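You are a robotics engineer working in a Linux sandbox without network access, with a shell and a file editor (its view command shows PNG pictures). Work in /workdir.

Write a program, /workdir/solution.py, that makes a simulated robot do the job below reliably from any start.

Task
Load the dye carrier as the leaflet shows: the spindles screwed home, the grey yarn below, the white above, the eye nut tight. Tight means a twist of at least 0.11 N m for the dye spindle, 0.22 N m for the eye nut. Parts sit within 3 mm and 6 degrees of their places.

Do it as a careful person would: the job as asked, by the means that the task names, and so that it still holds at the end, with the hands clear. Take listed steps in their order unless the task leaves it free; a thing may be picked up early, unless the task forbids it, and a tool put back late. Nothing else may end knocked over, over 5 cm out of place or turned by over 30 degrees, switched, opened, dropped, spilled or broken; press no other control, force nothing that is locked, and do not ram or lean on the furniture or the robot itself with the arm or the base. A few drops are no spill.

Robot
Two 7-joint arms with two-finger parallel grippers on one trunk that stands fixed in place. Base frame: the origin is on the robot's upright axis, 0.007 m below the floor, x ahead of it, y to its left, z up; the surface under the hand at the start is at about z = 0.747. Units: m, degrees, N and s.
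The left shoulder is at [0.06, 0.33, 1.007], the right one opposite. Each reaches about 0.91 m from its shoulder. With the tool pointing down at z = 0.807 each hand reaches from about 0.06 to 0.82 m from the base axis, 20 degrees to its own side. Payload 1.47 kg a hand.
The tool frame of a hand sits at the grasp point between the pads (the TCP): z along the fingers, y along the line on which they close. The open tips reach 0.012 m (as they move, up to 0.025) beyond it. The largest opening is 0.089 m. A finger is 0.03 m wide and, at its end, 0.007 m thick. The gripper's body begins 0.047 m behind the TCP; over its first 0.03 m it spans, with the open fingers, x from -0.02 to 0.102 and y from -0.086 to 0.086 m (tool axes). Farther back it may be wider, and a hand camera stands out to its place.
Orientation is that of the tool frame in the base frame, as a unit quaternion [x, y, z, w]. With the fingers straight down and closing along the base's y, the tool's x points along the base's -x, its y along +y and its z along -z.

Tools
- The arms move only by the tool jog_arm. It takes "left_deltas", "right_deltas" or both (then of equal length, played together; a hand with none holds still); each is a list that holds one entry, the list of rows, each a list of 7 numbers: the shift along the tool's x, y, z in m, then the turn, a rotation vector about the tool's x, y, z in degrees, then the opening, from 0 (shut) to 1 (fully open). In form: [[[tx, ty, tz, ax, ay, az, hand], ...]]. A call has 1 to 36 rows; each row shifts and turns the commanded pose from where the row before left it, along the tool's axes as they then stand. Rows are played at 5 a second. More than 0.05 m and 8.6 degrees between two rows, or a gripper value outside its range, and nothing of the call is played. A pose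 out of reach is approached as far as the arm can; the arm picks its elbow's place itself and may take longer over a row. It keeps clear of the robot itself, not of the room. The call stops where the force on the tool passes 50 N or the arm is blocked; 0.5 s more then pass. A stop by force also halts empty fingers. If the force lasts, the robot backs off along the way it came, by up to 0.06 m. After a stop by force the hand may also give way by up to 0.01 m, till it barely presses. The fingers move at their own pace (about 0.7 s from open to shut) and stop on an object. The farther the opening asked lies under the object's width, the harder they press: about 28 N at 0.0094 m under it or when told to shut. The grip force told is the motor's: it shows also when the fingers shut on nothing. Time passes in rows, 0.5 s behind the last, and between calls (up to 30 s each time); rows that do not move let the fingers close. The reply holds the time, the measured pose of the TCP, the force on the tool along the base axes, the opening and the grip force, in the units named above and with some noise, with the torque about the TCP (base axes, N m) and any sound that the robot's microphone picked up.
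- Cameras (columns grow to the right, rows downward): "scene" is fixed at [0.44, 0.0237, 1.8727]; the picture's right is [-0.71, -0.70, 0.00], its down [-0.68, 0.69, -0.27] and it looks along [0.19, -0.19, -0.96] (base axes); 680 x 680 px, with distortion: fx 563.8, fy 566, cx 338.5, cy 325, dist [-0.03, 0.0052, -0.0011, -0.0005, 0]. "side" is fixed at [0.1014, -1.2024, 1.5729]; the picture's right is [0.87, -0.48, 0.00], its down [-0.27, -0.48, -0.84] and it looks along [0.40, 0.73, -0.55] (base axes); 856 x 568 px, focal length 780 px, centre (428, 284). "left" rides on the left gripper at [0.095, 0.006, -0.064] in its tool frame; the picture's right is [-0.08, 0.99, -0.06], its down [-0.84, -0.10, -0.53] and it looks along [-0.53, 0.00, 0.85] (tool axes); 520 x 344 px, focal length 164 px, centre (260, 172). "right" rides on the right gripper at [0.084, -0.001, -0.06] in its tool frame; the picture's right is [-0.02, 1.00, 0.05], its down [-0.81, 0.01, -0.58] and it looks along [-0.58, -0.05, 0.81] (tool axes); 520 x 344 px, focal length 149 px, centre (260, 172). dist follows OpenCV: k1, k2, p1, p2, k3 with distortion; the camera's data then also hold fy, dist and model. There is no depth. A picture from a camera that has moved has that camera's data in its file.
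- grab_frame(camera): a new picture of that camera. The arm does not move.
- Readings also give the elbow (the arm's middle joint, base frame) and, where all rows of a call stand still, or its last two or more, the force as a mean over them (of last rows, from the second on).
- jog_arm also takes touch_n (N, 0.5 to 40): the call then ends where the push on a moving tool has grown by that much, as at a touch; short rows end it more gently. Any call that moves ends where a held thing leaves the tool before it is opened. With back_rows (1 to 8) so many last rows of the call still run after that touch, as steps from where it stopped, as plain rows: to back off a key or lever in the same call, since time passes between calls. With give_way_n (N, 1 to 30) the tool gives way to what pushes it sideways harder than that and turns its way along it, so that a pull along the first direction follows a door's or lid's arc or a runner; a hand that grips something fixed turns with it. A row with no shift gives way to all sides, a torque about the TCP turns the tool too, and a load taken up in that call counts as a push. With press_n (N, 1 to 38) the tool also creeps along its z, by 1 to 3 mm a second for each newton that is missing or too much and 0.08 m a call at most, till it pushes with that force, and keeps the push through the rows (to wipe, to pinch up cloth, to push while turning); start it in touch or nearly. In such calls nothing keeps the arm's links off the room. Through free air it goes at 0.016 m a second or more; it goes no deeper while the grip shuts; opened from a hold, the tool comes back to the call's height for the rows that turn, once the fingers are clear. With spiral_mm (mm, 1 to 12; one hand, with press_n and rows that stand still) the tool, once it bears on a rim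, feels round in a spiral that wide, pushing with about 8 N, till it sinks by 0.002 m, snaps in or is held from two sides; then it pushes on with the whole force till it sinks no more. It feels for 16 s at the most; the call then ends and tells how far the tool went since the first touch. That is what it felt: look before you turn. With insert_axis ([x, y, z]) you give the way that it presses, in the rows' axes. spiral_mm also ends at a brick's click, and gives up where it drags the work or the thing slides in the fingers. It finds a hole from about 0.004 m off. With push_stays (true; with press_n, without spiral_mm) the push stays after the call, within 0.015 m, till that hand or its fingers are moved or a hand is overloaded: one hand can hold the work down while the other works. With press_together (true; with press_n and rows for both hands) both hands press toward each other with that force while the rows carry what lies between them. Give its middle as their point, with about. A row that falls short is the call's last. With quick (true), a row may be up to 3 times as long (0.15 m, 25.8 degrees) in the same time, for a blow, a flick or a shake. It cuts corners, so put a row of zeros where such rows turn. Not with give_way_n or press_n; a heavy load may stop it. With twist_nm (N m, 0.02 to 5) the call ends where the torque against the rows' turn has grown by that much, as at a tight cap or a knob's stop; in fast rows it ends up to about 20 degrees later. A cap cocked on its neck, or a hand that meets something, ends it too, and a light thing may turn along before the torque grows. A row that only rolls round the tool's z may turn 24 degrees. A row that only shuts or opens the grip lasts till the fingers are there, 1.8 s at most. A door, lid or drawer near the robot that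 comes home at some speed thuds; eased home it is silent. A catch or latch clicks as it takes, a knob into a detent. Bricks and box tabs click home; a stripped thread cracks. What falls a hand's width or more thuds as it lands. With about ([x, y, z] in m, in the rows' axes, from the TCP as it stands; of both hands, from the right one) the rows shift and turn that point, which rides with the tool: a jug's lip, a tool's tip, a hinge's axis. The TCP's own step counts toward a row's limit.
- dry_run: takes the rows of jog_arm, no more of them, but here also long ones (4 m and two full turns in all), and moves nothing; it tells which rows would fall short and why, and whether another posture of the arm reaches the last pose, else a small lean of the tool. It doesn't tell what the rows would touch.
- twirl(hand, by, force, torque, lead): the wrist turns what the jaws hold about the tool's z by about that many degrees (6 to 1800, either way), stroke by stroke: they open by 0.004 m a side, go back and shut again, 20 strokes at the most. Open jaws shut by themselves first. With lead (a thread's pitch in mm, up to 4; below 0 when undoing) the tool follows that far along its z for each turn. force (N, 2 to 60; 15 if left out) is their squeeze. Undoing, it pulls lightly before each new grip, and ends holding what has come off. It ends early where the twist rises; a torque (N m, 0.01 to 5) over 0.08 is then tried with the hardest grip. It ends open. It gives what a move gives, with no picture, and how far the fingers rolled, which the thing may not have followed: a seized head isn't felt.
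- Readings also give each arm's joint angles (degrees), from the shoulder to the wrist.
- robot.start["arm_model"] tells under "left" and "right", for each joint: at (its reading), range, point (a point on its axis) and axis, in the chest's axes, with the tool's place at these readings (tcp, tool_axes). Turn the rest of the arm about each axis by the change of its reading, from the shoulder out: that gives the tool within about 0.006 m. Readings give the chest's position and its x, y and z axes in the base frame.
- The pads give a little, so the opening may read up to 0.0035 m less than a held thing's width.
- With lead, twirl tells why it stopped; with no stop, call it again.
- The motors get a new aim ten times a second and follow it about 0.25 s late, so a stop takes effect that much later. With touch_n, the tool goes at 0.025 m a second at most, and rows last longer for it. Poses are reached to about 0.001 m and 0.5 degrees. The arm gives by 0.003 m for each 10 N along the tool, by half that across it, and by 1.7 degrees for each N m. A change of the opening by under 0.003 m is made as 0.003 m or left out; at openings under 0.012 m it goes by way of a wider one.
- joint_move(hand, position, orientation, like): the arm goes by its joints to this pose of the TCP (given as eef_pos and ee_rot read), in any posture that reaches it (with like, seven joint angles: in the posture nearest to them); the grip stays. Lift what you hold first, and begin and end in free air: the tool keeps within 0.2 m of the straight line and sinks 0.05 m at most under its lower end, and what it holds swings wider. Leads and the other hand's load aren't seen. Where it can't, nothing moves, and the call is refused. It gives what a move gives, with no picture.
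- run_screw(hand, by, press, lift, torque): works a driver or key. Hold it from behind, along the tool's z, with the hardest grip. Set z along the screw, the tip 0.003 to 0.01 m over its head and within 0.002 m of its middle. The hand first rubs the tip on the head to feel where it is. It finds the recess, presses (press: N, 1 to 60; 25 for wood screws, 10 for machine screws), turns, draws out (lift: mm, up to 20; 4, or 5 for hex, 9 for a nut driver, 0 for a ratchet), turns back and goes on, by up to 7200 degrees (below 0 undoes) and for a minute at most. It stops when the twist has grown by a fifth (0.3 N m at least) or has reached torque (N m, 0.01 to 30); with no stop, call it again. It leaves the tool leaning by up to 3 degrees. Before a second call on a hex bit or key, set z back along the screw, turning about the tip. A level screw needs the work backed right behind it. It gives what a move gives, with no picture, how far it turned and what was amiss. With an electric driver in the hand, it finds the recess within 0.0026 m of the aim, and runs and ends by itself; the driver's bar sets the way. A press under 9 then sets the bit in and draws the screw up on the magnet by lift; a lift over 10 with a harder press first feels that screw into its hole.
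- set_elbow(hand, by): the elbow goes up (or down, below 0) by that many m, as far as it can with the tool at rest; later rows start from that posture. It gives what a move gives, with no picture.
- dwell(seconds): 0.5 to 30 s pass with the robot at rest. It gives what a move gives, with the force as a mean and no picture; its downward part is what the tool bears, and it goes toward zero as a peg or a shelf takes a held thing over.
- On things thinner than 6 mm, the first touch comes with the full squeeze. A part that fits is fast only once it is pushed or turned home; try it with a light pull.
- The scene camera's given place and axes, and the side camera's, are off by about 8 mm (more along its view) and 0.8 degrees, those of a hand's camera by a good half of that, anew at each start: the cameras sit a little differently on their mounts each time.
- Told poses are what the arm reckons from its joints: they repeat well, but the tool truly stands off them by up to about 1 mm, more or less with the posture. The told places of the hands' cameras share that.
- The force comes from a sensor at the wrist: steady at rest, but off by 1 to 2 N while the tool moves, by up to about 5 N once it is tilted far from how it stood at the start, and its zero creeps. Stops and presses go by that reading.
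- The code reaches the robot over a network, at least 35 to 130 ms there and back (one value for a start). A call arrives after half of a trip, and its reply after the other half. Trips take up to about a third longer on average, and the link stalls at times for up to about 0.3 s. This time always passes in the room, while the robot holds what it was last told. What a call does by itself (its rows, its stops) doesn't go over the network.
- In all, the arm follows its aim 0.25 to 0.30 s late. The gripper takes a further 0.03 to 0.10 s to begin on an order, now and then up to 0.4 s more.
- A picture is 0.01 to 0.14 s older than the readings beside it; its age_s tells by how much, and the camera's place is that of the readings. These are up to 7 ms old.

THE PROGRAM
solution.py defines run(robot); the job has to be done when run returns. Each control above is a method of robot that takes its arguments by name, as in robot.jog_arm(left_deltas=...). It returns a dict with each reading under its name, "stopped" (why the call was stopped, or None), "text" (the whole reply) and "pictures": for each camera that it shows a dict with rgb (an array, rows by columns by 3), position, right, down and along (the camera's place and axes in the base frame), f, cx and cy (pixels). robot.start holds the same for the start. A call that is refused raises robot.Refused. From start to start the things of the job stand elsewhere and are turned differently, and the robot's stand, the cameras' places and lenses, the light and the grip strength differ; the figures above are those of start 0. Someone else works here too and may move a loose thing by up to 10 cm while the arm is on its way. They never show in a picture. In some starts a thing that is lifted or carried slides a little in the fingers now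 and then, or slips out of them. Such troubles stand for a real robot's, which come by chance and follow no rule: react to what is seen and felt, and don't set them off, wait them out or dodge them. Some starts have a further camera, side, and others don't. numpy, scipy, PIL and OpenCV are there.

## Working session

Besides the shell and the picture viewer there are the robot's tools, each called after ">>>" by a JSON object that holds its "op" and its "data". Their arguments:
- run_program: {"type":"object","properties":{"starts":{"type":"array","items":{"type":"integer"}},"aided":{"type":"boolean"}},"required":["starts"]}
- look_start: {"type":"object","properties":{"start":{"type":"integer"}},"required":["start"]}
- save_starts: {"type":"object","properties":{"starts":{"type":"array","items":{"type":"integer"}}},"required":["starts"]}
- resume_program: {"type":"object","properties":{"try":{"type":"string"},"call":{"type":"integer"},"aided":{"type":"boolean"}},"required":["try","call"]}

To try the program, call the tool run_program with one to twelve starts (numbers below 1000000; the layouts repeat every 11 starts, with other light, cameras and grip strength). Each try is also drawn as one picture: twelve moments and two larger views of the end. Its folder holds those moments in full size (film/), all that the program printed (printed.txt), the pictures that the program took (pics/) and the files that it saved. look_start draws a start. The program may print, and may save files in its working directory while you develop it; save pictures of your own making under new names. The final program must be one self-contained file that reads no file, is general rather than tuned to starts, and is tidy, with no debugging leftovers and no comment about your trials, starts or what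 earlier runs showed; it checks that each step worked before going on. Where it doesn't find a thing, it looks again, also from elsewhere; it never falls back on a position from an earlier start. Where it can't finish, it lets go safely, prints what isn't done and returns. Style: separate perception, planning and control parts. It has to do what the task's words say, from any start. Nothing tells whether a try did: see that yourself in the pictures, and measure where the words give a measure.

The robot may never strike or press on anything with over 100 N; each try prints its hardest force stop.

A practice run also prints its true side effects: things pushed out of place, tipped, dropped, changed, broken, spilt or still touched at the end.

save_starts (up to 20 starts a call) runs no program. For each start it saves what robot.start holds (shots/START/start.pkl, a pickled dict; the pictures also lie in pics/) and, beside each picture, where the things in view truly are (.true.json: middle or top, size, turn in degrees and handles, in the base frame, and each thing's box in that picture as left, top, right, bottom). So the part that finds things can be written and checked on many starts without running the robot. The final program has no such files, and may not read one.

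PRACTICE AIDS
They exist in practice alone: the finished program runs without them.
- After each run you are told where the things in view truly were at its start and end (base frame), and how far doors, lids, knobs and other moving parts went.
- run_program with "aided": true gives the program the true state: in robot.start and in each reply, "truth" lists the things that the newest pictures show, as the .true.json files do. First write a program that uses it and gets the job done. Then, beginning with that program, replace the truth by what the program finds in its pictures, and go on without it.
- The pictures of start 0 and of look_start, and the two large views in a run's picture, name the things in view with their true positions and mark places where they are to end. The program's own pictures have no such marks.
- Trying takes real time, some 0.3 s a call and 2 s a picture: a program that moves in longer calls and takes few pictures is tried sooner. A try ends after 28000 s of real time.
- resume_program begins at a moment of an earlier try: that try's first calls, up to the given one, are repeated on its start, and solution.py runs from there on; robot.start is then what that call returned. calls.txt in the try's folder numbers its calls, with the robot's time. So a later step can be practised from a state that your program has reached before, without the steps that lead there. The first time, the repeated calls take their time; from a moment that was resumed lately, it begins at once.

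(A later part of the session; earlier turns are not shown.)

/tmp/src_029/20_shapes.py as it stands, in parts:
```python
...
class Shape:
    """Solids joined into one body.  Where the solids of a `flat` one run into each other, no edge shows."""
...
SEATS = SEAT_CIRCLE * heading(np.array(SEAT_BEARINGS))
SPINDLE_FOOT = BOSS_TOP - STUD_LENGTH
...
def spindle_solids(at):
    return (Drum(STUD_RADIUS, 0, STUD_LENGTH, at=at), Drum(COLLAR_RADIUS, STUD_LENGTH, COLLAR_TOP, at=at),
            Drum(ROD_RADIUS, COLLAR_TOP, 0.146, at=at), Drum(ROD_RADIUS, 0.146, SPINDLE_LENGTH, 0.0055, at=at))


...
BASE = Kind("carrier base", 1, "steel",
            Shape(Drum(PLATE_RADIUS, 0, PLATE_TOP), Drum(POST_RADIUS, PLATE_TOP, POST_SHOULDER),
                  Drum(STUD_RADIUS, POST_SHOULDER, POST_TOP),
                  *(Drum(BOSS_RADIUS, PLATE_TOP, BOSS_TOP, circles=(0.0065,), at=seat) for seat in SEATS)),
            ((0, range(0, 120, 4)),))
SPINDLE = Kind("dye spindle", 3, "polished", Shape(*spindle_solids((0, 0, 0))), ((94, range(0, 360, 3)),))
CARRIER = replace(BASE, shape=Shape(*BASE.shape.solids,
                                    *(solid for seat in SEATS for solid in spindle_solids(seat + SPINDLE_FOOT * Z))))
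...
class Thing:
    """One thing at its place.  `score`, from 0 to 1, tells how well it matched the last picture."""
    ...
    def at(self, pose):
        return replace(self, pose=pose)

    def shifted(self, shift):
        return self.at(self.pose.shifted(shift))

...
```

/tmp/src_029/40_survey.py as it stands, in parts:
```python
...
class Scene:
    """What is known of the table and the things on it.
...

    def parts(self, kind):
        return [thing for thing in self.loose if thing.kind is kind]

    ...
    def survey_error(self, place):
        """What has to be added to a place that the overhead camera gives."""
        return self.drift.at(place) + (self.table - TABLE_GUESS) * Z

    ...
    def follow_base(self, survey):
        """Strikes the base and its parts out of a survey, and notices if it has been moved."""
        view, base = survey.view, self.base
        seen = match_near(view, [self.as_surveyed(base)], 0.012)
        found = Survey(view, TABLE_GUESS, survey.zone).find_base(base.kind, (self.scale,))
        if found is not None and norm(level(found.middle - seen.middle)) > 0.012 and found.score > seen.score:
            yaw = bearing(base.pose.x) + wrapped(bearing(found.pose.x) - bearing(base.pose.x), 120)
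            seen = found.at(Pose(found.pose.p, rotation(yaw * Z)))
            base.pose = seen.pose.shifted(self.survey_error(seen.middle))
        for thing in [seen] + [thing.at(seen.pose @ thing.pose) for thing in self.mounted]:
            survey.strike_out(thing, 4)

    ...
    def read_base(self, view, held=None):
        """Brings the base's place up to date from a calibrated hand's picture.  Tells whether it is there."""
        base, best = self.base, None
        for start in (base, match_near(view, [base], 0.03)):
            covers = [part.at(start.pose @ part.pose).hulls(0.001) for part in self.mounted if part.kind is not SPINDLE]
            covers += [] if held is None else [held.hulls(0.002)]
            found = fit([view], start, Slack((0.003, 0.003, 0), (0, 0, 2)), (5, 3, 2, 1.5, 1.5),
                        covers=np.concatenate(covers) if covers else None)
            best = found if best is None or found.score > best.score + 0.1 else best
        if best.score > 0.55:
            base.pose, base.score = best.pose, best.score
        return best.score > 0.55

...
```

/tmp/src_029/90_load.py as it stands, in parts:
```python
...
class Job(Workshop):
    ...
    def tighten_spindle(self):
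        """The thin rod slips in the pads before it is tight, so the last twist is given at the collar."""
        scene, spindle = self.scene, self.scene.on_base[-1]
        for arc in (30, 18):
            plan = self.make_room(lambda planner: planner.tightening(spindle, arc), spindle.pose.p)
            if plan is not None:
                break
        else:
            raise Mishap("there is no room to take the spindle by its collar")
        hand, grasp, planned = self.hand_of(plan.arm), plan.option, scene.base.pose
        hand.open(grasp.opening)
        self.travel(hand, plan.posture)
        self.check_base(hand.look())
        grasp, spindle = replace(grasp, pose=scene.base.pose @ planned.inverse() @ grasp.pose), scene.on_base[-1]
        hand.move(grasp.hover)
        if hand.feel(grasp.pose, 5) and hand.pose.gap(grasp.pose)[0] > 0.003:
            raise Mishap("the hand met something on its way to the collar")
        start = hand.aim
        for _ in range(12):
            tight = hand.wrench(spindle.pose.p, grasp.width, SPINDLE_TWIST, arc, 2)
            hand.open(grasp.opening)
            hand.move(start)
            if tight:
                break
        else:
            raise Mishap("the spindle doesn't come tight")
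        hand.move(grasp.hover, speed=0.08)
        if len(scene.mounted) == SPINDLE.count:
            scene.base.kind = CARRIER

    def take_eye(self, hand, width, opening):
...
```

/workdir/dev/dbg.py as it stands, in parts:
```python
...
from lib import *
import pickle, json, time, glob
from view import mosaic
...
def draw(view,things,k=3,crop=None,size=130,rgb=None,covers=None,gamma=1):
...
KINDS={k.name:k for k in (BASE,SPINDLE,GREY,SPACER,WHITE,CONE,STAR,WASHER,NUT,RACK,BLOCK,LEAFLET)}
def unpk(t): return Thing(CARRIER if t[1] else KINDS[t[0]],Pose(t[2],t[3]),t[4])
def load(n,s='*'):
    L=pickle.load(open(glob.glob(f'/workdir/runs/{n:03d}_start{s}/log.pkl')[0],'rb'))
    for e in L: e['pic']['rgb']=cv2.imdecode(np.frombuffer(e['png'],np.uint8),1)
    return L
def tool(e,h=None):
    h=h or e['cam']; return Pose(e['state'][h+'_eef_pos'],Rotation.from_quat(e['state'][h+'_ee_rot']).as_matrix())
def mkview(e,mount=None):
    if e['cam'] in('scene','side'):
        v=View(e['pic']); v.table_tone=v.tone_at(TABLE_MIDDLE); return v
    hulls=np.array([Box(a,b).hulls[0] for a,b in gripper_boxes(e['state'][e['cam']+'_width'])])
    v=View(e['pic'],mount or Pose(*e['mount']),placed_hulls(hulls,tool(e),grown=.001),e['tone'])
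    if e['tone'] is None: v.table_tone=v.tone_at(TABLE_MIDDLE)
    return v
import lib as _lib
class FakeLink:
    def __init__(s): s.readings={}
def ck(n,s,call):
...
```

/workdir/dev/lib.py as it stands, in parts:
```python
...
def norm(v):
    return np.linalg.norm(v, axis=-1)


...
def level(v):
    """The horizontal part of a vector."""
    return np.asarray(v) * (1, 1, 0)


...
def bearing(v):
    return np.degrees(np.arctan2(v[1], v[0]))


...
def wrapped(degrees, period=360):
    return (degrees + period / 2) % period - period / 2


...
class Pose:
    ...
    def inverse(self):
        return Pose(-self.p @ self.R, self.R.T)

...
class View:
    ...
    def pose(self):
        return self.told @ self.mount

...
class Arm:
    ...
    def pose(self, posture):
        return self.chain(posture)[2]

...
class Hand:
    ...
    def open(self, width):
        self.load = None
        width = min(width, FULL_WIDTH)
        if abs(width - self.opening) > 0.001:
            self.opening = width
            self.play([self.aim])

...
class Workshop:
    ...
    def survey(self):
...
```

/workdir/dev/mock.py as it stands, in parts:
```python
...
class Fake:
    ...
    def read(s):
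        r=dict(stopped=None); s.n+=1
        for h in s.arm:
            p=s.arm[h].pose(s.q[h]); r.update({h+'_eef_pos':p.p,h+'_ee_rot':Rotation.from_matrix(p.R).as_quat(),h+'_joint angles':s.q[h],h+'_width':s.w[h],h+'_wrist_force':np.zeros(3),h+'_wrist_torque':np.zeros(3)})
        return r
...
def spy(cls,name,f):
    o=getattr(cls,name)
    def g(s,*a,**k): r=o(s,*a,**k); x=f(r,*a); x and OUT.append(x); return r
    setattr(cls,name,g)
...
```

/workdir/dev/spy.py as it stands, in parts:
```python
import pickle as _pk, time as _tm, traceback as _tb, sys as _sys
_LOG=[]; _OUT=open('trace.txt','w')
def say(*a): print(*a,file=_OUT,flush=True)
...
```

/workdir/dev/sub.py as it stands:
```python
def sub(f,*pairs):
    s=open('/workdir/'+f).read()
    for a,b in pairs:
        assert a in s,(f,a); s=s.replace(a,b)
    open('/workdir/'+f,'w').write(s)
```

```bash
cd /workdir && grep -n "BASE\|CHECKPOINT.*step\|TOUCH \[" runs/029_start24/trace.txt | cut -c1-150 | head -42
```

```text
1:CHECKPOINT 0 step 0 touch_table 
15:   TOUCH [0.44, 0.1081, 0.742] rise -1.4
22:   TOUCH [0.38, -0.0295, 0.742] rise -1.1
23:CHECKPOINT 18 step 1 bring_base 
63:   TOUCH [0.5484, -0.009, 0.9175] rise 0.3
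78:CHECKPOINT 68 step 2 start_screw dye spindle
113:   BASE True carrier base m=[0.5472, -0.0086, 0.8292] yaw=12.6 z=[0.0, 0.0, 1.0] s=0.9809 sc=0.95 moved [-0.4, -0.3, 0.0]
120:CHECKPOINT 104 step 3 run_spindle_down 
164:   TOUCH [0.6066, 0.0046, 0.9036] rise 0.6
165:CHECKPOINT 147 step 4 tighten_spindle 
172:   BASE True carrier base m=[0.5472, -0.0087, 0.8292] yaw=13.4 z=[0.0, 0.0, 1.0] s=0.9809 sc=0.82 moved [-0.1, -0.1, 0.0]
189:CHECKPOINT 169 step 5 start_screw dye spindle
240:   BASE True carrier base m=[0.5491, -0.0102, 0.8292] yaw=12.5 z=[0.0, 0.0, 1.0] s=0.9809 sc=0.85 moved [1.9, -1.5, 0.0]
246:CHECKPOINT 218 step 6 run_spindle_down 
290:   TOUCH [0.508, 0.0347, 0.9036] rise 0.5
291:CHECKPOINT 261 step 7 tighten_spindle 
299:   BASE True carrier base m=[0.5483, -0.0098, 0.8292] yaw=12.5 z=[0.0, 0.0, 1.0] s=0.9809 sc=0.57 moved [-0.7, 0.4, 0.0]
313:CHECKPOINT 281 step 8 start_screw dye spindle
362:   BASE True carrier base m=[0.5488, -0.008, 0.8292] yaw=12.5 z=[0.0, 0.0, 1.0] s=0.9809 sc=0.84 moved [0.5, 1.8, 0.0]
368:CHECKPOINT 329 step 9 run_spindle_down 
413:   TOUCH [0.5306, -0.066, 0.9036] rise 0.6
414:CHECKPOINT 373 step 10 tighten_spindle 
419:   BASE False carrier base m=[0.5488, -0.008, 0.8292] yaw=12.5 z=[0.0, 0.0, 1.0] s=0.9809 sc=0.84 moved [0.0, 0.0, 0.0]
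432:   BASE False carrier base m=[0.5488, -0.008, 0.8292] yaw=12.5 z=[0.0, 0.0, 1.0] s=0.9809 sc=0.84 moved [0.0, 0.0, 0.0]
445:   BASE False carrier base m=[0.5488, -0.008, 0.8292] yaw=12.5 z=[0.0, 0.0, 1.0] s=0.9809 sc=0.84 moved [0.0, 0.0, 0.0]
458:   BASE False carrier base m=[0.5488, -0.008, 0.8292] yaw=12.5 z=[0.0, 0.0, 1.0] s=0.9809 sc=0.84 moved [0.0, 0.0, 0.0]
471:   BASE True carrier base m=[0.5486, -0.0068, 0.8292] yaw=12.5 z=[0.0, 0.0, 1.0] s=0.9809 sc=0.56 moved [-0.2, 1.1, 0.0]
484:CHECKPOINT 425 step 11 stack grey package
500:   BASE True carrier base m=[0.546, -0.0083, 0.8292] yaw=11.9 z=[0.0, 0.0, 1.0] s=0.9809 sc=0.89 moved [-2.6, -1.5, 0.0]
510:CHECKPOINT 444 step 12 stack grey package
528:   BASE True carrier base m=[0.5496, -0.0105, 0.8292] yaw=13.4 z=[0.0, 0.0, 1.0] s=0.9809 sc=0.93 moved [3.6, -2.2, 0.0]
538:CHECKPOINT 465 step 13 stack grey package
567:   BASE True carrier base m=[0.5493, -0.0078, 0.8292] yaw=12.0 z=[0.0, 0.0, 1.0] s=0.9809 sc=0.89 moved [-0.3, 2.7, 0.0]
583:CHECKPOINT 502 step 14 stack package spacer
602:   BASE True carrier base m=[0.5474, -0.0097, 0.8292] yaw=12.1 z=[0.0, 0.0, 1.0] s=0.9809 sc=0.80 moved [-1.9, -1.9, 0.0]
612:CHECKPOINT 524 step 15 stack package spacer
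631:   BASE True carrier base m=[0.5495, -0.0101, 0.8292] yaw=13.3 z=[0.0, 0.0, 1.0] s=0.9809 sc=0.86 moved [2.1, -0.4, 0.0]
641:CHECKPOINT 546 step 16 stack package spacer
675:   BASE True carrier base m=[0.5491, -0.0077, 0.8292] yaw=11.8 z=[0.0, 0.0, 1.0] s=0.9809 sc=0.78 moved [-0.4, 2.4, 0.0]
685:CHECKPOINT 582 step 17 stack white package
704:   BASE True carrier base m=[0.5473, -0.0092, 0.8292] yaw=13.7 z=[0.0, 0.0, 1.0] s=0.9809 sc=0.90 moved [-1.8, -1.5, 0.0]
715:CHECKPOINT 605 step 18 stack white package
```

```bash
cd /workdir && python3 - <<'E'
exec(open('dev/dbg.py').read())
import re,collections
sc=collections.defaultdict(list)
for f in sorted(glob.glob('runs/02[789]_*/trace.txt')):
    for l in open(f):
        if ' PIC ' in l: tag=l.split()[-1]
        if l.startswith('CHECKPOINT') and 'step' in l: st=' '.join(l.split()[4:])
        m=re.search(r'BASE True.*sc=(\S+)',l)
        if m: sc[st+' '+tag].append(float(m[1]))
for k,v in sc.items(): print(k,len(v),np.sort(v)[:8],np.median(v))
L=load(29,24); ims=[]
for i,e in enumerate(L):
    if 'tighten_spindle' in e['tag'] and e['cam']!='scene' and len(ims)<4:
        v=mkview(e); b=unpk(e['things'][0]); ims.append(draw(v,[b],k=1.5 and 2))
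Image=__import__('PIL.Image').Image
cv2.imwrite('v/a.png',np.vstack([np.hstack(ims[:2]),np.hstack(ims[2:4])])[::1,::1,::-1][:, :])
E
```

```text
start_screw dye spindle start_screw/bring_over/look 96 [0.75 0.79 0.79 0.8  0.8  0.8  0.81 0.82] 0.91
tighten_spindle persist/tighten_spindle/look 96 [0.56 0.57 0.58 0.59 0.59 0.59 0.6  0.6 ] 0.745
stack grey package thread_on/bring_over/look 91 [0.85 0.85 0.86 0.87 0.87 0.87 0.88 0.88] 0.92
stack package spacer thread_on/bring_over/look 90 [0.76 0.78 0.78 0.78 0.79 0.79 0.8  0.8 ] 0.85
stack white package thread_on/bring_over/look 90 [0.78 0.78 0.79 0.79 0.79 0.79 0.8  0.8 ] 0.895
stack sealing cone thread_on/bring_over/look 92 [0.7  0.74 0.75 0.76 0.76 0.76 0.76 0.76] 0.82
stack star plate thread_on/bring_over/look 29 [0.8  0.82 0.85 0.85 0.85 0.86 0.86 0.87] 0.88
stack thick washer thread_on/bring_over/look 28 [0.75 0.76 0.76 0.77 0.77 0.77 0.77 0.78] 0.81
start_screw eye nut start_screw/bring_over/look 28 [0.71 0.74 0.76 0.76 0.77 0.77 0.77 0.77] 0.795
stack sealing cone inspect/look_from/look 1 [0.77] 0.77
stack thick washer inspect/look_from/look 5 [0.76 0.76 0.76 0.77 0.78] 0.76
```

View /workdir/v/a.png

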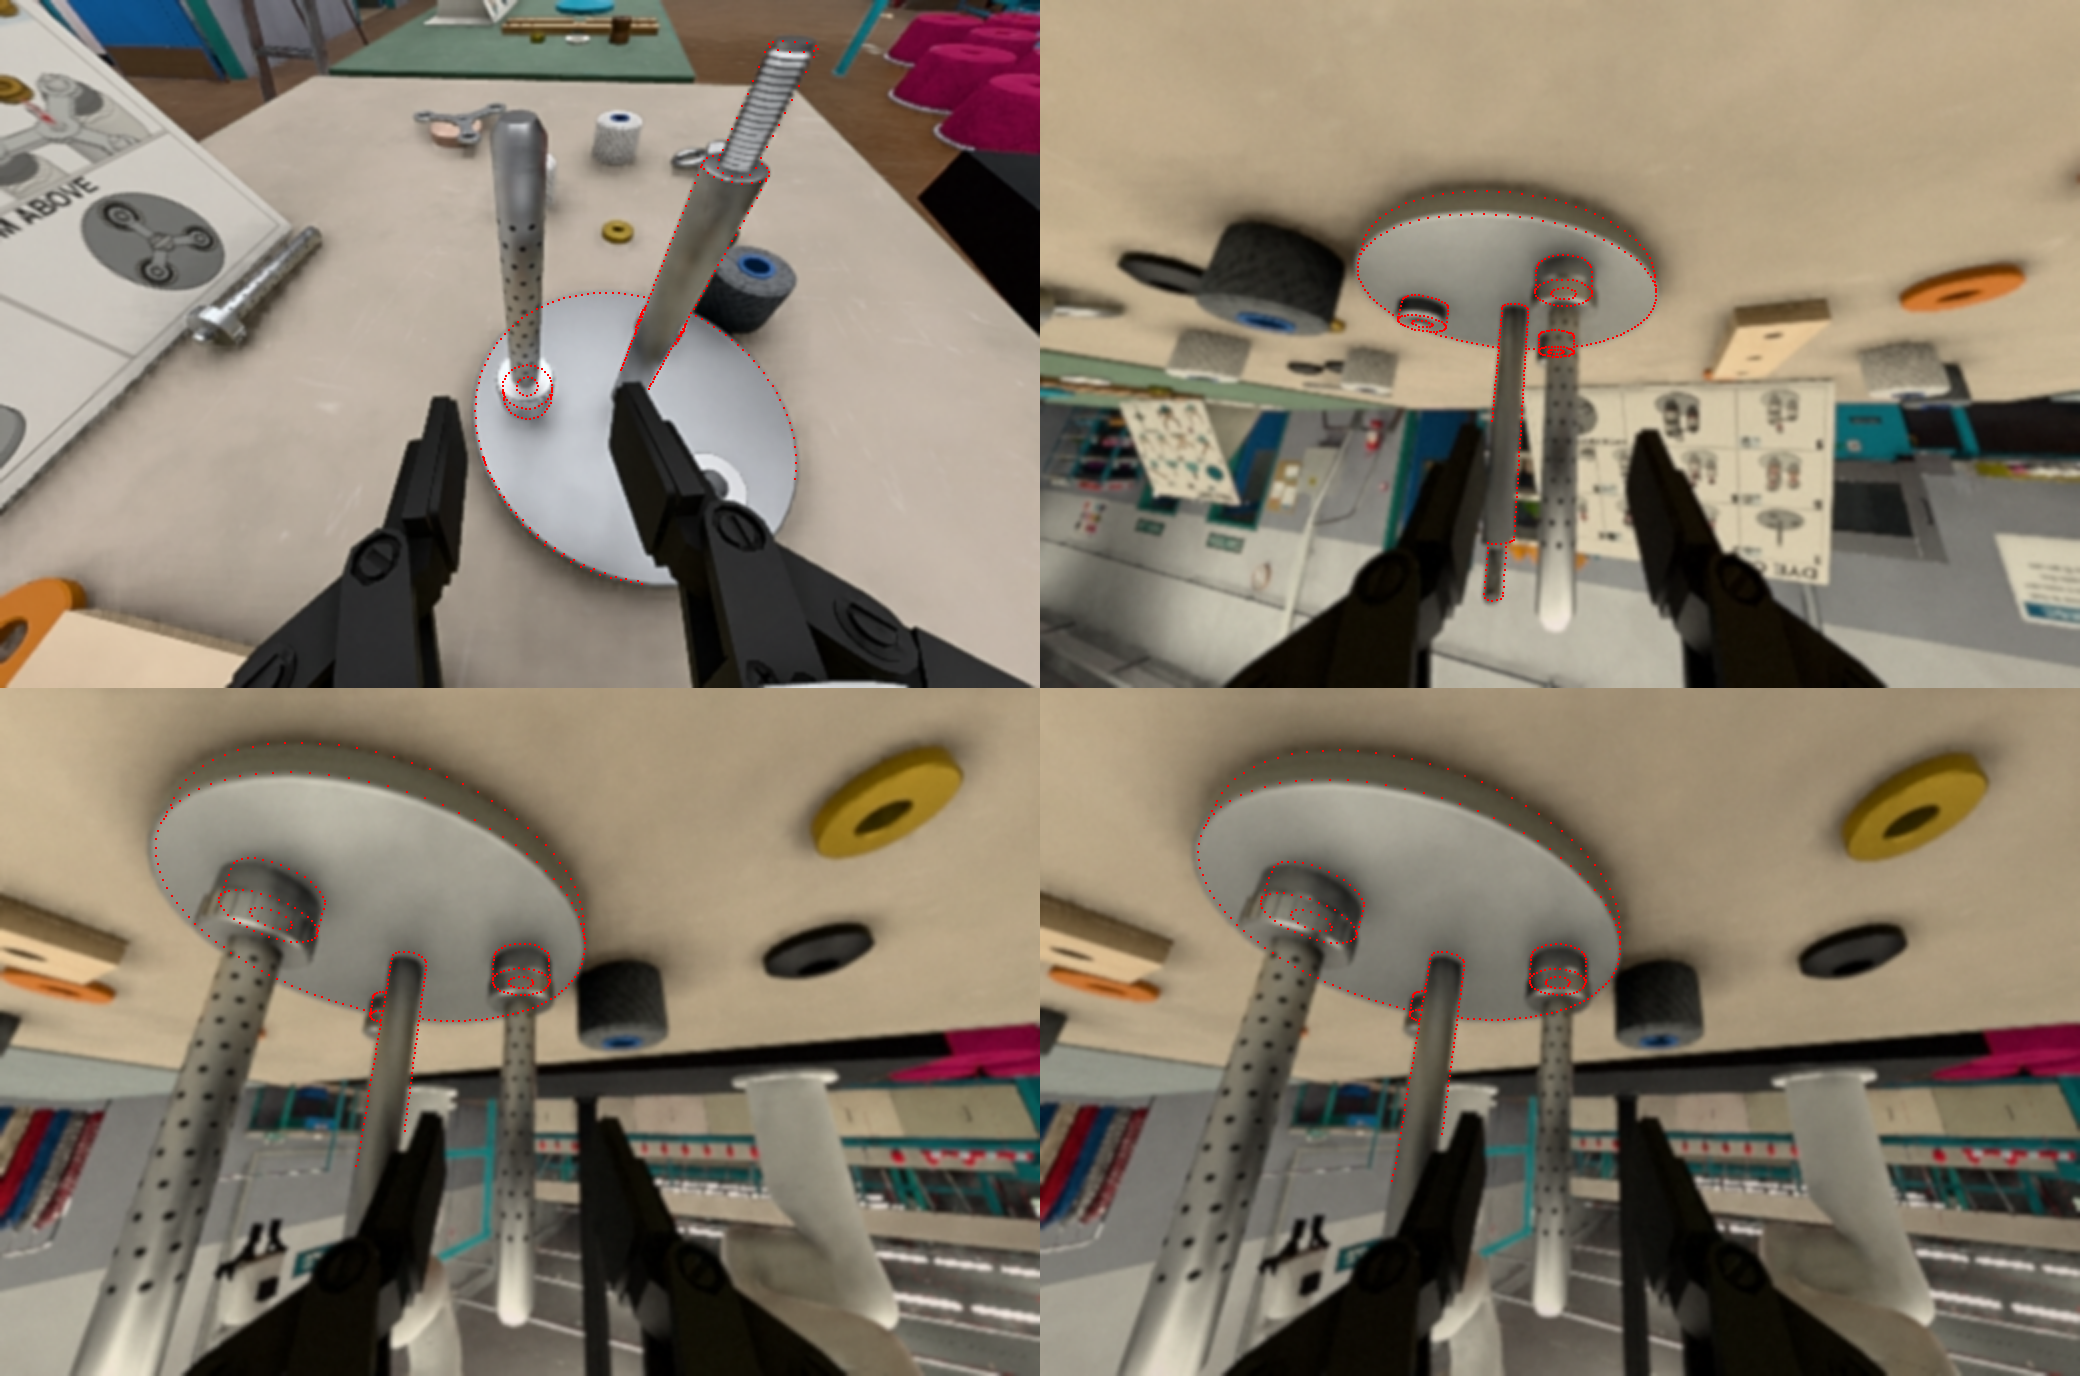

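```bash
cd /workdir && sed -n 75,280p src/20_shapes.py; grep -n "CARRIER\|kind is BASE\|base.kind" src/[3-9]*.py dev/mock.py
```

```text
        corners = np.array(list(product(*zip(self.low, self.high))))
        return [segment(self.R @ a, self.R @ b) for a in corners for b in corners
                if np.sum(a != b) == 1 and np.all(a <= b)]

    def outline(self, eye):
        return self.edges

    @cached_property
    def skin(self):
        grid = np.array(list(product(*(spaced(a, b, self.step) for a, b in zip(self.low, self.high)))))
        return grid[np.any((grid == self.low) | (grid == self.high), axis=1)] @ self.R.T


class Loop:
    """A ring of round wire that stands in the x-z plane."""

    def __init__(self, radius, wire, height):
        self.out = rim(radius, EDGE_STEP)[:, [0, 2, 1]]
        self.core = height * Z + radius * self.out
        self.wire = wire
        self.hulls = []

    def outline(self, eye):
        along = np.cross(Y, self.out)
        across = unit(np.cross(along, eye - self.core))
        return [(self.core + side * self.wire * across, along) for side in (-1, 1)]

    @cached_property
    def skin(self):
        return np.vstack([self.core[::2] + self.wire * way for way in (self.out[::2], -self.out[::2], Y, -Y)])


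class Shape:
    """Solids joined into one body.  Where the solids of a `flat` one run into each other, no edge shows."""

    def __init__(self, *solids, flat=False):
        self.solids, self.flat = solids, flat
        self.hulls = np.array([hull for solid in solids for hull in solid.hulls])
        self.skin = np.vstack([solid.skin for solid in solids])
        self.height = self.skin[:, 2].max()
        self.radius = norm(self.skin[:, :2]).max()
        self.middle = self.height / 2 * Z

    def outline(self, eye):
        points, tangents = map(np.vstack, zip(*(edge for solid in self.solids for edge in solid.outline(eye))))
        if self.flat:
            shows = heights_over(self.hulls, level(points) + self.middle).max(2).min(1) > -0.0003
            return points[shows], tangents[shows]
        return points, tangents


def heights_over(hulls, points):
    """The signed distance of each point from each plane of each hull."""
    planes = hulls.reshape(-1, 4)
    return (points @ planes[:, :3].T + planes[:, 3]).reshape(len(points), *hulls.shape[:2])


def placed_hulls(hulls, pose, scale=1.0, grown=0.0):
    normals = hulls[..., :3] @ pose.R.T
    return np.concatenate([normals, (scale * hulls[..., 3] - normals @ pose.p - grown)[..., None]], -1)


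def hidden(points, eye, hulls):
    """Which points have one of the hulls between them and the eye."""
    near = heights_over(hulls, points).astype(np.float32)
    slope = heights_over(hulls, eye[None]).astype(np.float32) - near
    with np.errstate(divide="ignore", invalid="ignore"):
        crossing = -near / slope
    enter = np.where(slope < 0, crossing, 0).max(2, initial=0)
    leave = np.where(slope >= 0, crossing, 1).min(2, initial=1)
    return np.any(enter < leave, axis=1)


@dataclass(frozen=True, eq=False)
class Kind:
    """A kind of thing.  Its frame has z up as it is mounted, and the origin in the middle of its underside.

    `rests` lists the ways in which it may lie: the tilt of its z, and the bearings that look different.
    """
    name: str
    count: int
    colour: str
    shape: Shape
    rests: tuple = ((0, (0,)),)

    def attitudes(self):
        return [rotation(yaw * Z) @ rotation(tilt * X) for tilt, yaws in self.rests for yaw in yaws]


# The kit's proportions.  Its true size is found at each start, as a scale common to all parts.
PLATE_RADIUS, PLATE_TOP = 0.095, 0.012
SEAT_CIRCLE, BOSS_RADIUS, BOSS_TOP = 0.062, 0.015, 0.026
POST_RADIUS, POST_SHOULDER, POST_TOP = 0.009, 0.1535, 0.1804
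STUD_RADIUS, STUD_LENGTH = 0.005, 0.010
COLLAR_RADIUS, COLLAR_TOP = 0.016, 0.022
ROD_RADIUS, SPINDLE_LENGTH = 0.008, 0.150
NUT_RADIUS, NUT_BODY, EYE_RADIUS, EYE_WIRE, EYE_HEIGHT = 0.015, 0.016, 0.016, 0.004, 0.0352
STAR_ARM, STAR_THICKNESS, BLOCK_TOP = 0.009, 0.005, 0.0148
SEAT_BEARINGS = (0, 120, 240)
SEATS = SEAT_CIRCLE * heading(np.array(SEAT_BEARINGS))
SPINDLE_FOOT = BOSS_TOP - STUD_LENGTH
THREAD_PITCH = 0.0015


def spindle_solids(at):
    return (Drum(STUD_RADIUS, 0, STUD_LENGTH, at=at), Drum(COLLAR_RADIUS, STUD_LENGTH, COLLAR_TOP, at=at),
            Drum(ROD_RADIUS, COLLAR_TOP, 0.146, at=at), Drum(ROD_RADIUS, 0.146, SPINDLE_LENGTH, 0.0055, at=at))


PACKAGE = Shape(Drum(0.0268, 0.002, 0.0437), Drum(0.0115, 0, 0.046, circles=(0.0088,)))
PACKAGE_RESTS = ((0, (0,)), (90, range(0, 180, 12)))
BASE = Kind("carrier base", 1, "steel",
            Shape(Drum(PLATE_RADIUS, 0, PLATE_TOP), Drum(POST_RADIUS, PLATE_TOP, POST_SHOULDER),
                  Drum(STUD_RADIUS, POST_SHOULDER, POST_TOP),
                  *(Drum(BOSS_RADIUS, PLATE_TOP, BOSS_TOP, circles=(0.0065,), at=seat) for seat in SEATS)),
            ((0, range(0, 120, 4)),))
SPINDLE = Kind("dye spindle", 3, "polished", Shape(*spindle_solids((0, 0, 0))), ((94, range(0, 360, 3)),))
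CARRIER = replace(BASE, shape=Shape(*BASE.shape.solids,
                                    *(solid for seat in SEATS for solid in spindle_solids(seat + SPINDLE_FOOT * Z))))
POST_AND_BOSSES = replace(BASE, shape=Shape(*BASE.shape.solids[1:]))
GREY = Kind("grey package", 3, "grey", PACKAGE, PACKAGE_RESTS)
SPACER = Kind("package spacer", 3, "orange", Shape(Drum(0.024, 0, 0.009, circles=(0.0088,))))
WHITE = Kind("white package", 3, "white", PACKAGE, PACKAGE_RESTS)
CONE = Kind("sealing cone", 3, "black", Shape(Drum(0.022, 0, 0.007), Drum(0.022, 0.007, 0.013, 0.013, (0.0088,))))
STAR = Kind("star plate", 1, "steel",
            Shape(Drum(0.018, 0, STAR_THICKNESS, circles=(0.006,)),
                  *(Drum(0.016, 0, STAR_THICKNESS, circles=(0.0095,), at=seat) for seat in SEATS),
                  *(Box((0.012, -STAR_ARM, 0), (0.051, STAR_ARM, STAR_THICKNESS), yaw) for yaw in SEAT_BEARINGS),
                  flat=True),
            ((0, range(0, 120, 3)),))
WASHER = Kind("thick washer", 1, "yellow", Shape(Drum(0.015, 0, 0.008, circles=(0.006,))))
NUT = Kind("eye nut", 1, "polished",
           Shape(Drum(NUT_RADIUS, 0, NUT_BODY, circles=(0.006,)), Loop(EYE_RADIUS, EYE_WIRE, EYE_HEIGHT)),
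           ((103, range(0, 360, 12)), (0, range(0, 180, 15))))
RACK = Kind("rack", 1, "wood",
            Shape(Box((-0.088, -0.028, 0), (0.088, 0.028, 0.018)),
                  *(Drum(0.0055, 0.0175, 0.018, at=(x, 0, 0)) for x in (-0.062, 0, 0.062))),
            ((0, range(0, 180, 3)),))
BLOCK = Kind("block", 1, "wood", Shape(Drum(0.0385, 0, BLOCK_TOP)))
LEAFLET = Kind("leaflet", 1, "print", Shape(Box((-0.225, -0.001, 0), (0.225, 0.001, 0.32), step=0.01)),
               ((30, range(60, 121, 2)),))


@dataclass(eq=False)
class Thing:
    """One thing at its place.  `score`, from 0 to 1, tells how well it matched the last picture."""
    kind: Kind
    pose: Pose
    scale: float
    score: float = 0.0

    def point(self, local):
        return self.pose.apply(self.scale * np.asarray(local))

    def at(self, pose):
        return replace(self, pose=pose)

    def shifted(self, shift):
        return self.at(self.pose.shifted(shift))

    def turned(self, R):
        return self.at(self.pose.turned(R, self.middle))

    def resting_on(self, z):
        return self.shifted((z - self.foot) * Z)

    def is_near(self, other, margin=0.0):
        return norm(self.middle - other.middle) < self.extent + other.extent + margin

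    def hulls(self, grown=0.0):
        return placed_hulls(self.kind.shape.hulls, self.pose, self.scale, grown)

    @property
    def stands(self):
        """Whether it is the way up in which it is mounted."""
        return self.pose.z[2] > 0.7

    @property
    def propping(self):
        """By what angle it is off its nearest way of lying on a bare table."""
        return min(abs(angle_between(self.pose.z, Z) - tilt) for tilt, _ in self.kind.rests)

    @property
    def middle(self):
        return self.point(self.kind.shape.middle)

    @property
    def skin(self):
        return self.point(self.kind.shape.skin)

    @property
    def foot(self):
        return self.skin[:, 2].min()

    @property
    def height(self):
        return self.scale * self.kind.shape.height

    @property
    def radius(self):
        return self.scale * self.kind.shape.radius

    @property
    def extent(self):
        """The radius of a ball round its middle that holds all of it."""
        return np.hypot(self.radius, self.height / 2)
src/40_survey.py:222:        on_plate = thing.kind is not self.base.kind and norm(level(thing.middle - self.base.middle)) < self.base.radius
src/40_survey.py:283:        found = Survey(view, TABLE_GUESS, survey.zone).find_base(base.kind, (self.scale,))
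src/90_load.py:166:            scene.base.kind = CARRIER
dev/mock.py:87:    pickle.dump([(t.kind.name,t.kind is CARRIER,t.pose.p,t.pose.R,t.scale) for t in J.scene.things()],open(f'/tmp/mock_{seed}.pkl','wb'))
```

```bash
cd /workdir && python3 - <<'E'
import sys; sys.path.insert(0,'dev')
from sub import sub
sub('src/20_shapes.py',
("""CARRIER = replace(BASE, shape=Shape(*BASE.shape.solids,
                                    *(solid for seat in SEATS for solid in spindle_solids(seat + SPINDLE_FOOT * Z))))
""","""SEATED_SPINDLES = [spindle_solids(seat + SPINDLE_FOOT * Z) for seat in SEATS]
CARRIERS = [replace(BASE, shape=Shape(*sum(SEATED_SPINDLES[:count], BASE.shape.solids))) for count in range(4)]
"""))
sub('src/90_load.py',("""        if len(scene.mounted) == SPINDLE.count:
            scene.base.kind = CARRIER
""",""))
sub('src/40_survey.py',
("""    def parts(self, kind):
""","""    @property
    def carrier(self):
        \"\"\"The base and the spindles in it, as one thing.\"\"\"
        return replace(self.base, kind=CARRIERS[sum(thing.kind is SPINDLE for thing in self.mounted)])

    def parts(self, kind):
"""),
("thing.kind is not self.base.kind and","thing.kind is not BASE and"),
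("view, base = survey.view, self.base","view, base = survey.view, self.carrier"),
("            base.pose = seen.pose.shifted(self.survey_error(seen.middle))","            self.base.pose = seen.pose.shifted(self.survey_error(seen.middle))"),
("base, best = self.base, None","base, best = self.carrier, None"),
("            base.pose, base.score = best.pose, best.score","            self.base.pose, self.base.score = best.pose, best.score"))
sub('dev/spy.py',("_LOG=[];","CARRIER=CARRIERS[3]\n_LOG=[];"))
sub('dev/dbg.py',("import pickle, json","CARRIER=CARRIERS[3]\nimport pickle, json"),("import lib as _lib\n","import lib as _lib\n_lib.CARRIER=BASE\n"),("Thing(CARRIER if t[1] else KINDS[t[0]]","Thing(KINDS[t[0]]"))
sub('dev/mock.py',("t.kind is CARRIER","False"))
E
sed -i 's/^CARRIER=CARRIERS\[3\]$/CARRIER=replace(BASE)/' dev/spy.py
./build.sh; cat > dev/t_base.py <<'E'
exec(open('/workdir/dev/dbg.py').read())
import re
out=[]
for d in sorted(glob.glob('/workdir/runs/'+sys.argv[1]+'_*')):
    n,s=re.findall(r'(\d+)_start(\d+)',d)[0]; tr=open(d+'/trace.txt').read().split('\n')
    for i,e in enumerate(load(int(n),s)):
        if e['cam']!='scene' and ('tighten_spindle/look' in e['tag'] or 'start_screw/bring_over' in e['tag'] and 'spindle' in e['load'][0]):
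            S=Scene(); th=[unpk(t) for t in e['things']]; S.base=th[0]; S.table=e['table']
            S.mounted=[t.at(S.base.pose.inverse()@t.pose) for t in th if t.kind is SPINDLE and t.stands]
            held=unpk(e['load']) if e['load'] else None; held=held and held.at(tool(e)@held.pose)
            ok=S.read_base(mkview(e),held)
            j=[k for k,l in enumerate(tr) if f' PIC {i} ' in l][0]; l=[l for l in tr[j+1:j+3] if 'BASE' in l][0]; m=re.search(r'm=(\[.*?\]) yaw=(\S+) .*sc=(\S+)',l)
            t=[t for t in e['truth'] if 'base' in t['name']]
            if not t: continue
            t=t[0]; ty=[v for k,v in t.items() if 'turn' in k or 'yaw' in k][0]
            out.append((held is None,float(m[3]),S.base.score if ok else 0,norm(level(np.array(eval(m[1]))-t['centre']))*1000,norm(level(S.base.middle-t['centre']))*1000,abs(wrapped(float(m[2])-ty,30)),abs(wrapped(bearing(S.base.pose.x)-ty,30))))
o=np.array(out)
for k in(0,1):
    a=o[o[:,0]==k][:,1:]; print('tighten' if k else 'start',len(a),'min',a.min(0)[:2],'mean',a.mean(0),'max',a.max(0)[2:],np.sort(a[:,1])[:6])
E
python3 dev/t_base.py 028 & python3 dev/t_base.py 029; wait
```

```text
start 37 min [0.82   0.8276] mean [0.9122 0.9166 1.0549 1.0278 0.3216 0.2997] max [2.2825 2.2619 1.8    0.6925] [0.8276 0.8585 0.8612 0.862  0.864  0.8733]
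tighten 37 min [0.6    0.6671] mean [0.7338 0.7943 1.0576 0.9882 0.5838 0.6066] max [2.5495 2.7452 2.2    2.1832] [0.6671 0.6812 0.6966 0.7007 0.7009 0.7102]
start 36 min [0.75   0.7875] mean [0.9022 0.9146 1.0713 1.0425 0.2972 0.2663] max [2.8601 2.851  1.     0.9516] [0.7875 0.8491 0.8573 0.8646 0.8652 0.8702]
tighten 40 min [0.56 0.  ] mean [0.7452 0.7127 1.3393 1.3694 0.4825 0.5978] max [3.2249 3.3954 2.5    2.0501] [0.     0.     0.     0.     0.5605 0.565 ]
```

```bash
cd /workdir && sed -n 834,868p runs/029_start38/trace.txt | cut -c1-190 | sed 's/ T [-0-9. ]* w / w /'; echo ...; sed -n 930,993p runs/029_start38/trace.txt | grep -v "joint_move" | cut -c1-190 | sed 's/ T [-0-9. ]* w / w /'
```

```text
CHECKPOINT 703 step 21 stack sealing cone
704 1297.9 r pick/look_from/open 0.0931 -0.7044 1.0576 F -1.0 -0.2 0.6 w 0.0888 q7 0.9 
705 1300.8 l swing/swing/joint_move 0.4726 0.5524 1.0293 F 0.9 -0.7 0.1 w 0.0565 q7 -15.2 dq=11
706 1302.9 l swing/swing/joint_move 0.0937 0.7037 1.0579 F 0.8 -0.2 -0.1 w 0.0565 q7 0.7 
707 1306.4 r travel/swing/joint_move 0.5264 -0.2821 0.8378 F -0.8 0.2 0.1 w 0.0888 q7 -4.0 
708 PIC 81 right pick/look_from/look
   SEE True sealing cone m=[0.5255, -0.2825, 0.7454] yaw=-0.0 z=[0.0, 0.0, 1.0] s=1.0230 sc=0.70 moved [-0.5, -0.9, 0.0] err [-0.5, -0.5, 0.4]
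709 1308.5 r pick/descend/move 0.5256 -0.2824 0.8154 F -0.7 0.3 0.2 w 0.0628 q7 -3.9 
710 1311.2 r pick/descend/feel 0.5259 -0.2823 0.7654 F -0.5 -0.5 0.2 w 0.0628 q7 -3.7 
711 1313.3 r pick/descend/feel 0.5258 -0.2829 0.7594 F -1.1 -0.1 0.8 w 0.0628 q7 -3.8  stopped in row 7 (right hand): TOUCH
712 1314.2 r pick/descend/move 0.5255 -0.283 0.7625 F -1.1 0.3 0.7 w 0.0628 q7 -3.8 
713 1315.5 r pick/grip/shuts_on 0.5265 -0.2825 0.7624 F -0.9 0.0 0.6 w 0.0443 q7 -3.7 
714 PIC 82 right pick/note_load/look
   LOAD sealing cone d [-1.4, -0.0, -0.6] rot -1.2 sc=0.70 TRUE [0.4, 0.4, 0.4]
715 1317.5 r fetch/pick/move 0.5252 -0.2826 0.8376 F -0.3 -0.2 0.1 w 0.0443 q7 -4.0 
716 1319.9 r travel/swing/joint_move 0.5497 -0.1842 0.8519 F -0.9 -0.2 0.5 w 0.0441 q7 -13.7 
717 1322.0 r travel/swing/joint_move 0.5497 -0.1828 0.9669 F -0.9 0.1 0.0 w 0.0441 q7 -13.8 
718 1323.3 r travel/swing/joint_move 0.5289 -0.0395 0.9669 F -0.5 -0.4 0.4 w 0.0441 q7 -27.7 
719 PIC 83 right thread_on/bring_over/look
   LOAD sealing cone d [0.4, 0.0, 0.6] rot -0.4 sc=0.71 TRUE [1.5, -0.2, -0.1]
   BASE True carrier base m=[0.5697, 0.0087, 0.831] yaw=109.9 z=[0.0, 0.0, 1.0] s=1.0230 sc=0.82 moved [0.1, 1.3, 0.0]
720 1325.4 r thread_on/poise/move 0.5298 -0.0401 0.9508 F -0.8 0.2 0.2 w 0.0441 q7 -28.3 
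721 1327.1 r poise/settle/move 0.5298 -0.0386 0.941 F -0.7 0.0 0.3 w 0.0441 q7 -28.1 
722 1330.0 r _th2/thread_on/feel 0.5293 -0.0392 0.9283 F -1.0 -0.4 0.5 w 0.0441 q7 -28.1  stopped in row 11 (right hand): TOUCH
723 1331.5 r _th2/thread_on/move 0.5295 -0.0393 0.9449 F -1.0 0.0 0.2 w 0.0441 q7 -28.1 
724 1332.4 r thread_on/poise/move 0.5306 -0.0386 0.9506 F -0.8 -0.2 0.0 w 0.0441 q7 -28.1 
725 1333.2 r poise/settle/move 0.5306 -0.0386 0.9425 F -1.1 -0.2 0.0 w 0.0441 q7 -28.1 
726 1335.9 r _th2/thread_on/feel 0.5302 -0.0384 0.9298 F -1.4 -0.2 0.4 w 0.0441 q7 -28.0  stopped in row 10 (right hand): TOUCH
727 1337.2 r _th2/thread_on/move 0.5305 -0.0389 0.9449 F -1.3 0.1 -0.3 w 0.0441 q7 -28.1 
728 1338.1 r thread_on/poise/move 0.5301 -0.0374 0.9503 F -1.0 0.1 0.4 w 0.0441 q7 -28.0 
729 1339.0 r poise/settle/move 0.5301 -0.0375 0.9418 F -0.7 -0.2 0.5 w 0.0441 q7 -27.9 
730 1341.9 r _th2/thread_on/feel 0.5299 -0.0382 0.9284 F -1.5 -0.6 0.7 w 0.0441 q7 -27.9  stopped in row 11 (right hand): TOUCH
731 1343.4 r _th2/thread_on/move 0.5297 -0.0373 0.9449 F -1.0 -0.1 -0.3 w 0.0441 q7 -27.8 
732 1344.3 r thread_on/poise/move 0.529 -0.0376 0.9506 F -0.9 0.2 -0.1 w 0.0441 q7 -27.8 
733 1345.2 r poise/settle/move 0.5284 -0.038 0.9414 F -1.0 0.0 0.1 w 0.0441 q7 -27.8 
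...
795 1436.0 r _th2/thread_on/move 0.5308 -0.0416 0.9449 F -0.7 -0.5 0.2 w 0.0441 q7 -27.7 
796 1437.0 r thread_on/poise/move 0.5324 -0.0397 0.9499 F -0.9 -0.4 -0.1 w 0.0441 q7 -27.6 
797 1437.8 r poise/settle/move 0.5322 -0.0394 0.941 F -1.0 -0.5 0.3 w 0.0441 q7 -27.2 
798 1438.7 r thread_on/poise/settle 0.5321 -0.0395 0.9409 F -0.7 -0.6 0.4 w 0.0441 q7 -27.1 
799 1441.4 r _th2/thread_on/feel 0.5318 -0.0398 0.9305 F -3.0 0.3 0.5 w 0.0441 q7 -27.1  stopped in row 10 (right hand): TOUCH
800 1442.7 r _th2/thread_on/move 0.5328 -0.0404 0.9442 F -1.0 -0.2 0.1 w 0.0441 q7 -27.2 
MISHAP the sealing cone doesn't go on
CHECKPOINT 800 mishap
801 1444.7 r persist/withdraw/let_go 0.5324 -0.0406 0.977 F -1.0 -0.3 0.1 w 0.0441 q7 -27.2 
804 1452.1 r let_go/lay_down/move 0.5208 -0.2847 0.8186 F -0.9 -0.2 0.3 w 0.0441 q7 -27.7 
805 1455.0 r let_go/lay_down/feel 0.5212 -0.2848 0.7659 F -0.8 -0.5 0.3 w 0.0441 q7 -27.5 
806 1456.3 r let_go/lay_down/feel 0.521 -0.2848 0.765 F -0.9 -0.4 0.4 w 0.0441 q7 -27.5  stopped in row 3 (right hand): TOUCH
807 1457.4 r let_go/lay_down/open 0.5211 -0.2849 0.765 F -0.9 -0.4 0.4 w 0.0561 q7 -27.5 
808 1458.9 r let_go/lay_down/move 0.5206 -0.2845 0.84 F -0.8 -0.2 0.3 w 0.0561 q7 -27.8 
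810 PIC 84 scene _ps2/persist/survey
   SURVEY base(0.57,0.01,0.82) washer(0.71,-0.26,0.99) plate(0.77,-0.35,0.91) cone(0.82,-0.21,0.95) cone(0.52,-0.29,0.95) nut(0.43,-0.12,0.81) leaflet(0.96,0.06,0.98) rack(0.66,0.22,0.85) bl
811 1469.3 r pick/look_from/open 0.0931 -0.7049 1.0577 F -0.8 -0.1 0.4 w 0.0888 q7 0.9 
813 PIC 85 right pick/look_from/look
   SEE True sealing cone m=[0.5206, -0.2855, 0.7454] yaw=-0.0 z=[0.0, 0.0, 1.0] s=1.0230 sc=0.71 moved [-0.8, -0.2, 0.0] err [-0.4, -0.5, 0.4]
814 1474.4 r pick/descend/move 0.5212 -0.2854 0.8159 F -0.8 -0.1 0.3 w 0.0628 q7 -3.9 
815 1477.1 r pick/descend/feel 0.5208 -0.2857 0.7664 F -0.8 -0.2 0.4 w 0.0628 q7 -3.6 
816 1479.1 r pick/descend/feel 0.5212 -0.2855 0.7591 F -1.0 -0.4 0.5 w 0.0628 q7 -3.6  stopped in row 6 (right hand): TOUCH
817 1479.9 r pick/descend/move 0.5208 -0.2853 0.7628 F -1.0 -0.1 0.3 w 0.0628 q7 -3.6 
818 1481.0 r pick/grip/shuts_on 0.5208 -0.2853 0.7629 F -0.9 -0.1 0.4 w 0.0443 q7 -3.6 
819 PIC 86 right pick/note_load/look
   LOAD sealing cone d [-1.1, 0.0, -0.3] rot -1.3 sc=0.73 TRUE [0.5, -0.3, 0.4]
820 1483.0 r fetch/pick/move 0.5207 -0.2852 0.8374 F -0.7 0.1 0.2 w 0.0443 q7 -4.0 
824 PIC 87 right thread_on/bring_over/look
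   LOAD sealing cone d [-0.8, 0.0, 0.0] rot -0.2 sc=0.71 TRUE [-0.1, -0.1, -0.3]
   BASE True carrier base m=[0.5696, 0.0082, 0.831] yaw=109.9 z=[0.0, 0.0, 1.0] s=1.0230 sc=0.79 moved [-0.0, -0.6, 0.0]
825 1489.8 r thread_on/poise/move 0.5286 -0.0398 0.9509 F -0.9 -0.1 0.2 w 0.0443 q7 -28.3 
826 1490.7 r poise/settle/move 0.5289 -0.0397 0.9416 F -1.1 -0.2 0.1 w 0.0443 q7 -28.3 
827 1493.7 r _th2/thread_on/feel 0.5289 -0.0401 0.9289 F -1.3 -0.5 0.1 w 0.0443 q7 -28.3  stopped in row 11 (right hand): TOUCH
828 1495.2 r _th2/thread_on/move 0.5293 -0.0399 0.9449 F -0.6 -0.3 0.1 w 0.0443 q7 -28.3 
829 1496.1 r thread_on/poise/move 0.5301 -0.0409 0.9506 F -1.1 -0.2 -0.3 w 0.0443 q7 -28.4 
830 1497.0 r poise/settle/move 0.5302 -0.0405 0.9414 F -0.9 -0.3 0.0 w 0.0443 q7 -28.4 
831 1499.7 r _th2/thread_on/feel 0.53 -0.0406 0.93 F -1.6 -0.8 0.3 w 0.0443 q7 -28.3  stopped in row 10 (right hand): TOUCH
832 1501.0 r _th2/thread_on/move 0.5303 -0.0405 0.9456 F -1.2 0.0 -0.3 w 0.0443 q7 -28.3 
833 1501.9 r thread_on/poise/move 0.5294 -0.0388 0.9511 F -0.9 -0.3 0.0 w 0.0443 q7 -28.1 
834 1502.8 r poise/settle/move 0.5297 -0.0393 0.9425 F -0.9 0.0 0.6 w 0.0443 q7 -28.1 
835 1505.7 r _th2/thread_on/feel 0.5296 -0.0398 0.93 F -1.1 -0.6 0.4 w 0.0443 q7 -28.2  stopped in row 11 (right hand): TOUCH
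836 1507.0 r _th2/thread_on/move 0.5298 -0.0383 0.9454 F -1.1 -0.3 -0.2 w 0.0443 q7 -28.1 
837 1507.8 r thread_on/poise/move 0.528 -0.0392 0.9508 F -0.9 -0.3 -0.2 w 0.0443 q7 -28.0 
838 1508.8 r poise/settle/move 0.5282 -0.039 0.9422 F -0.8 -0.2 0.5 w 0.0443 q7 -28.0 
839 1511.7 r _th2/thread_on/feel 0.5282 -0.04 0.9287 F -0.4 -0.7 0.7 w 0.0443 q7 -28.0  stopped in row 11 (right hand): TOUCH
840 1513.2 r _th2/thread_on/move 0.528 -0.0392 0.9447 F -0.9 -0.2 0.1 w 0.0443 q7 -28.0 
841 1514.1 r thread_on/poise/move 0.5272 -0.0401 0.9505 F -1.1 -0.2 -0.1 w 0.0443 q7 -28.0 
842 1515.0 r poise/settle/move 0.5276 -0.0402 0.9418 F -0.9 0.0 0.1 w 0.0443 q7 -28.0 
843 1518.0 r _th2/thread_on/feel 0.5275 -0.0405 0.9247 F -0.1 -0.5 -0.3 w 0.0443 q7 -28.0 
844 1519.5 r _th2/thread_on/feel 0.5274 -0.0407 0.9065 F -0.6 -0.4 0.2 w 0.0443 q7 -28.0 
845 1521.0 r _th2/thread_on/feel 0.528 -0.0404 0.9052 F -0.3 0.0 0.6 w 0.0443 q7 -28.0  stopped in row 4 (right hand): TOUCH
846 1522.1 r _th2/thread_on/open 0.528 -0.0404 0.9051 F -0.6 0.1 0.5 w 0.0565 q7 -28.0 
847 1523.4 r _th2/thread_on/move 0.5274 -0.0406 0.9727 F -1.1 -0.2 0.7 w 0.0565 q7 -28.0 
   SEATED True
848 PIC 88 right persist/stack/look
   PEG sealing cone 0.0 sc 0.79 true [-0.7, 0.3, 0.4]
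CHECKPOINT 848 step 22 stack sealing cone
```

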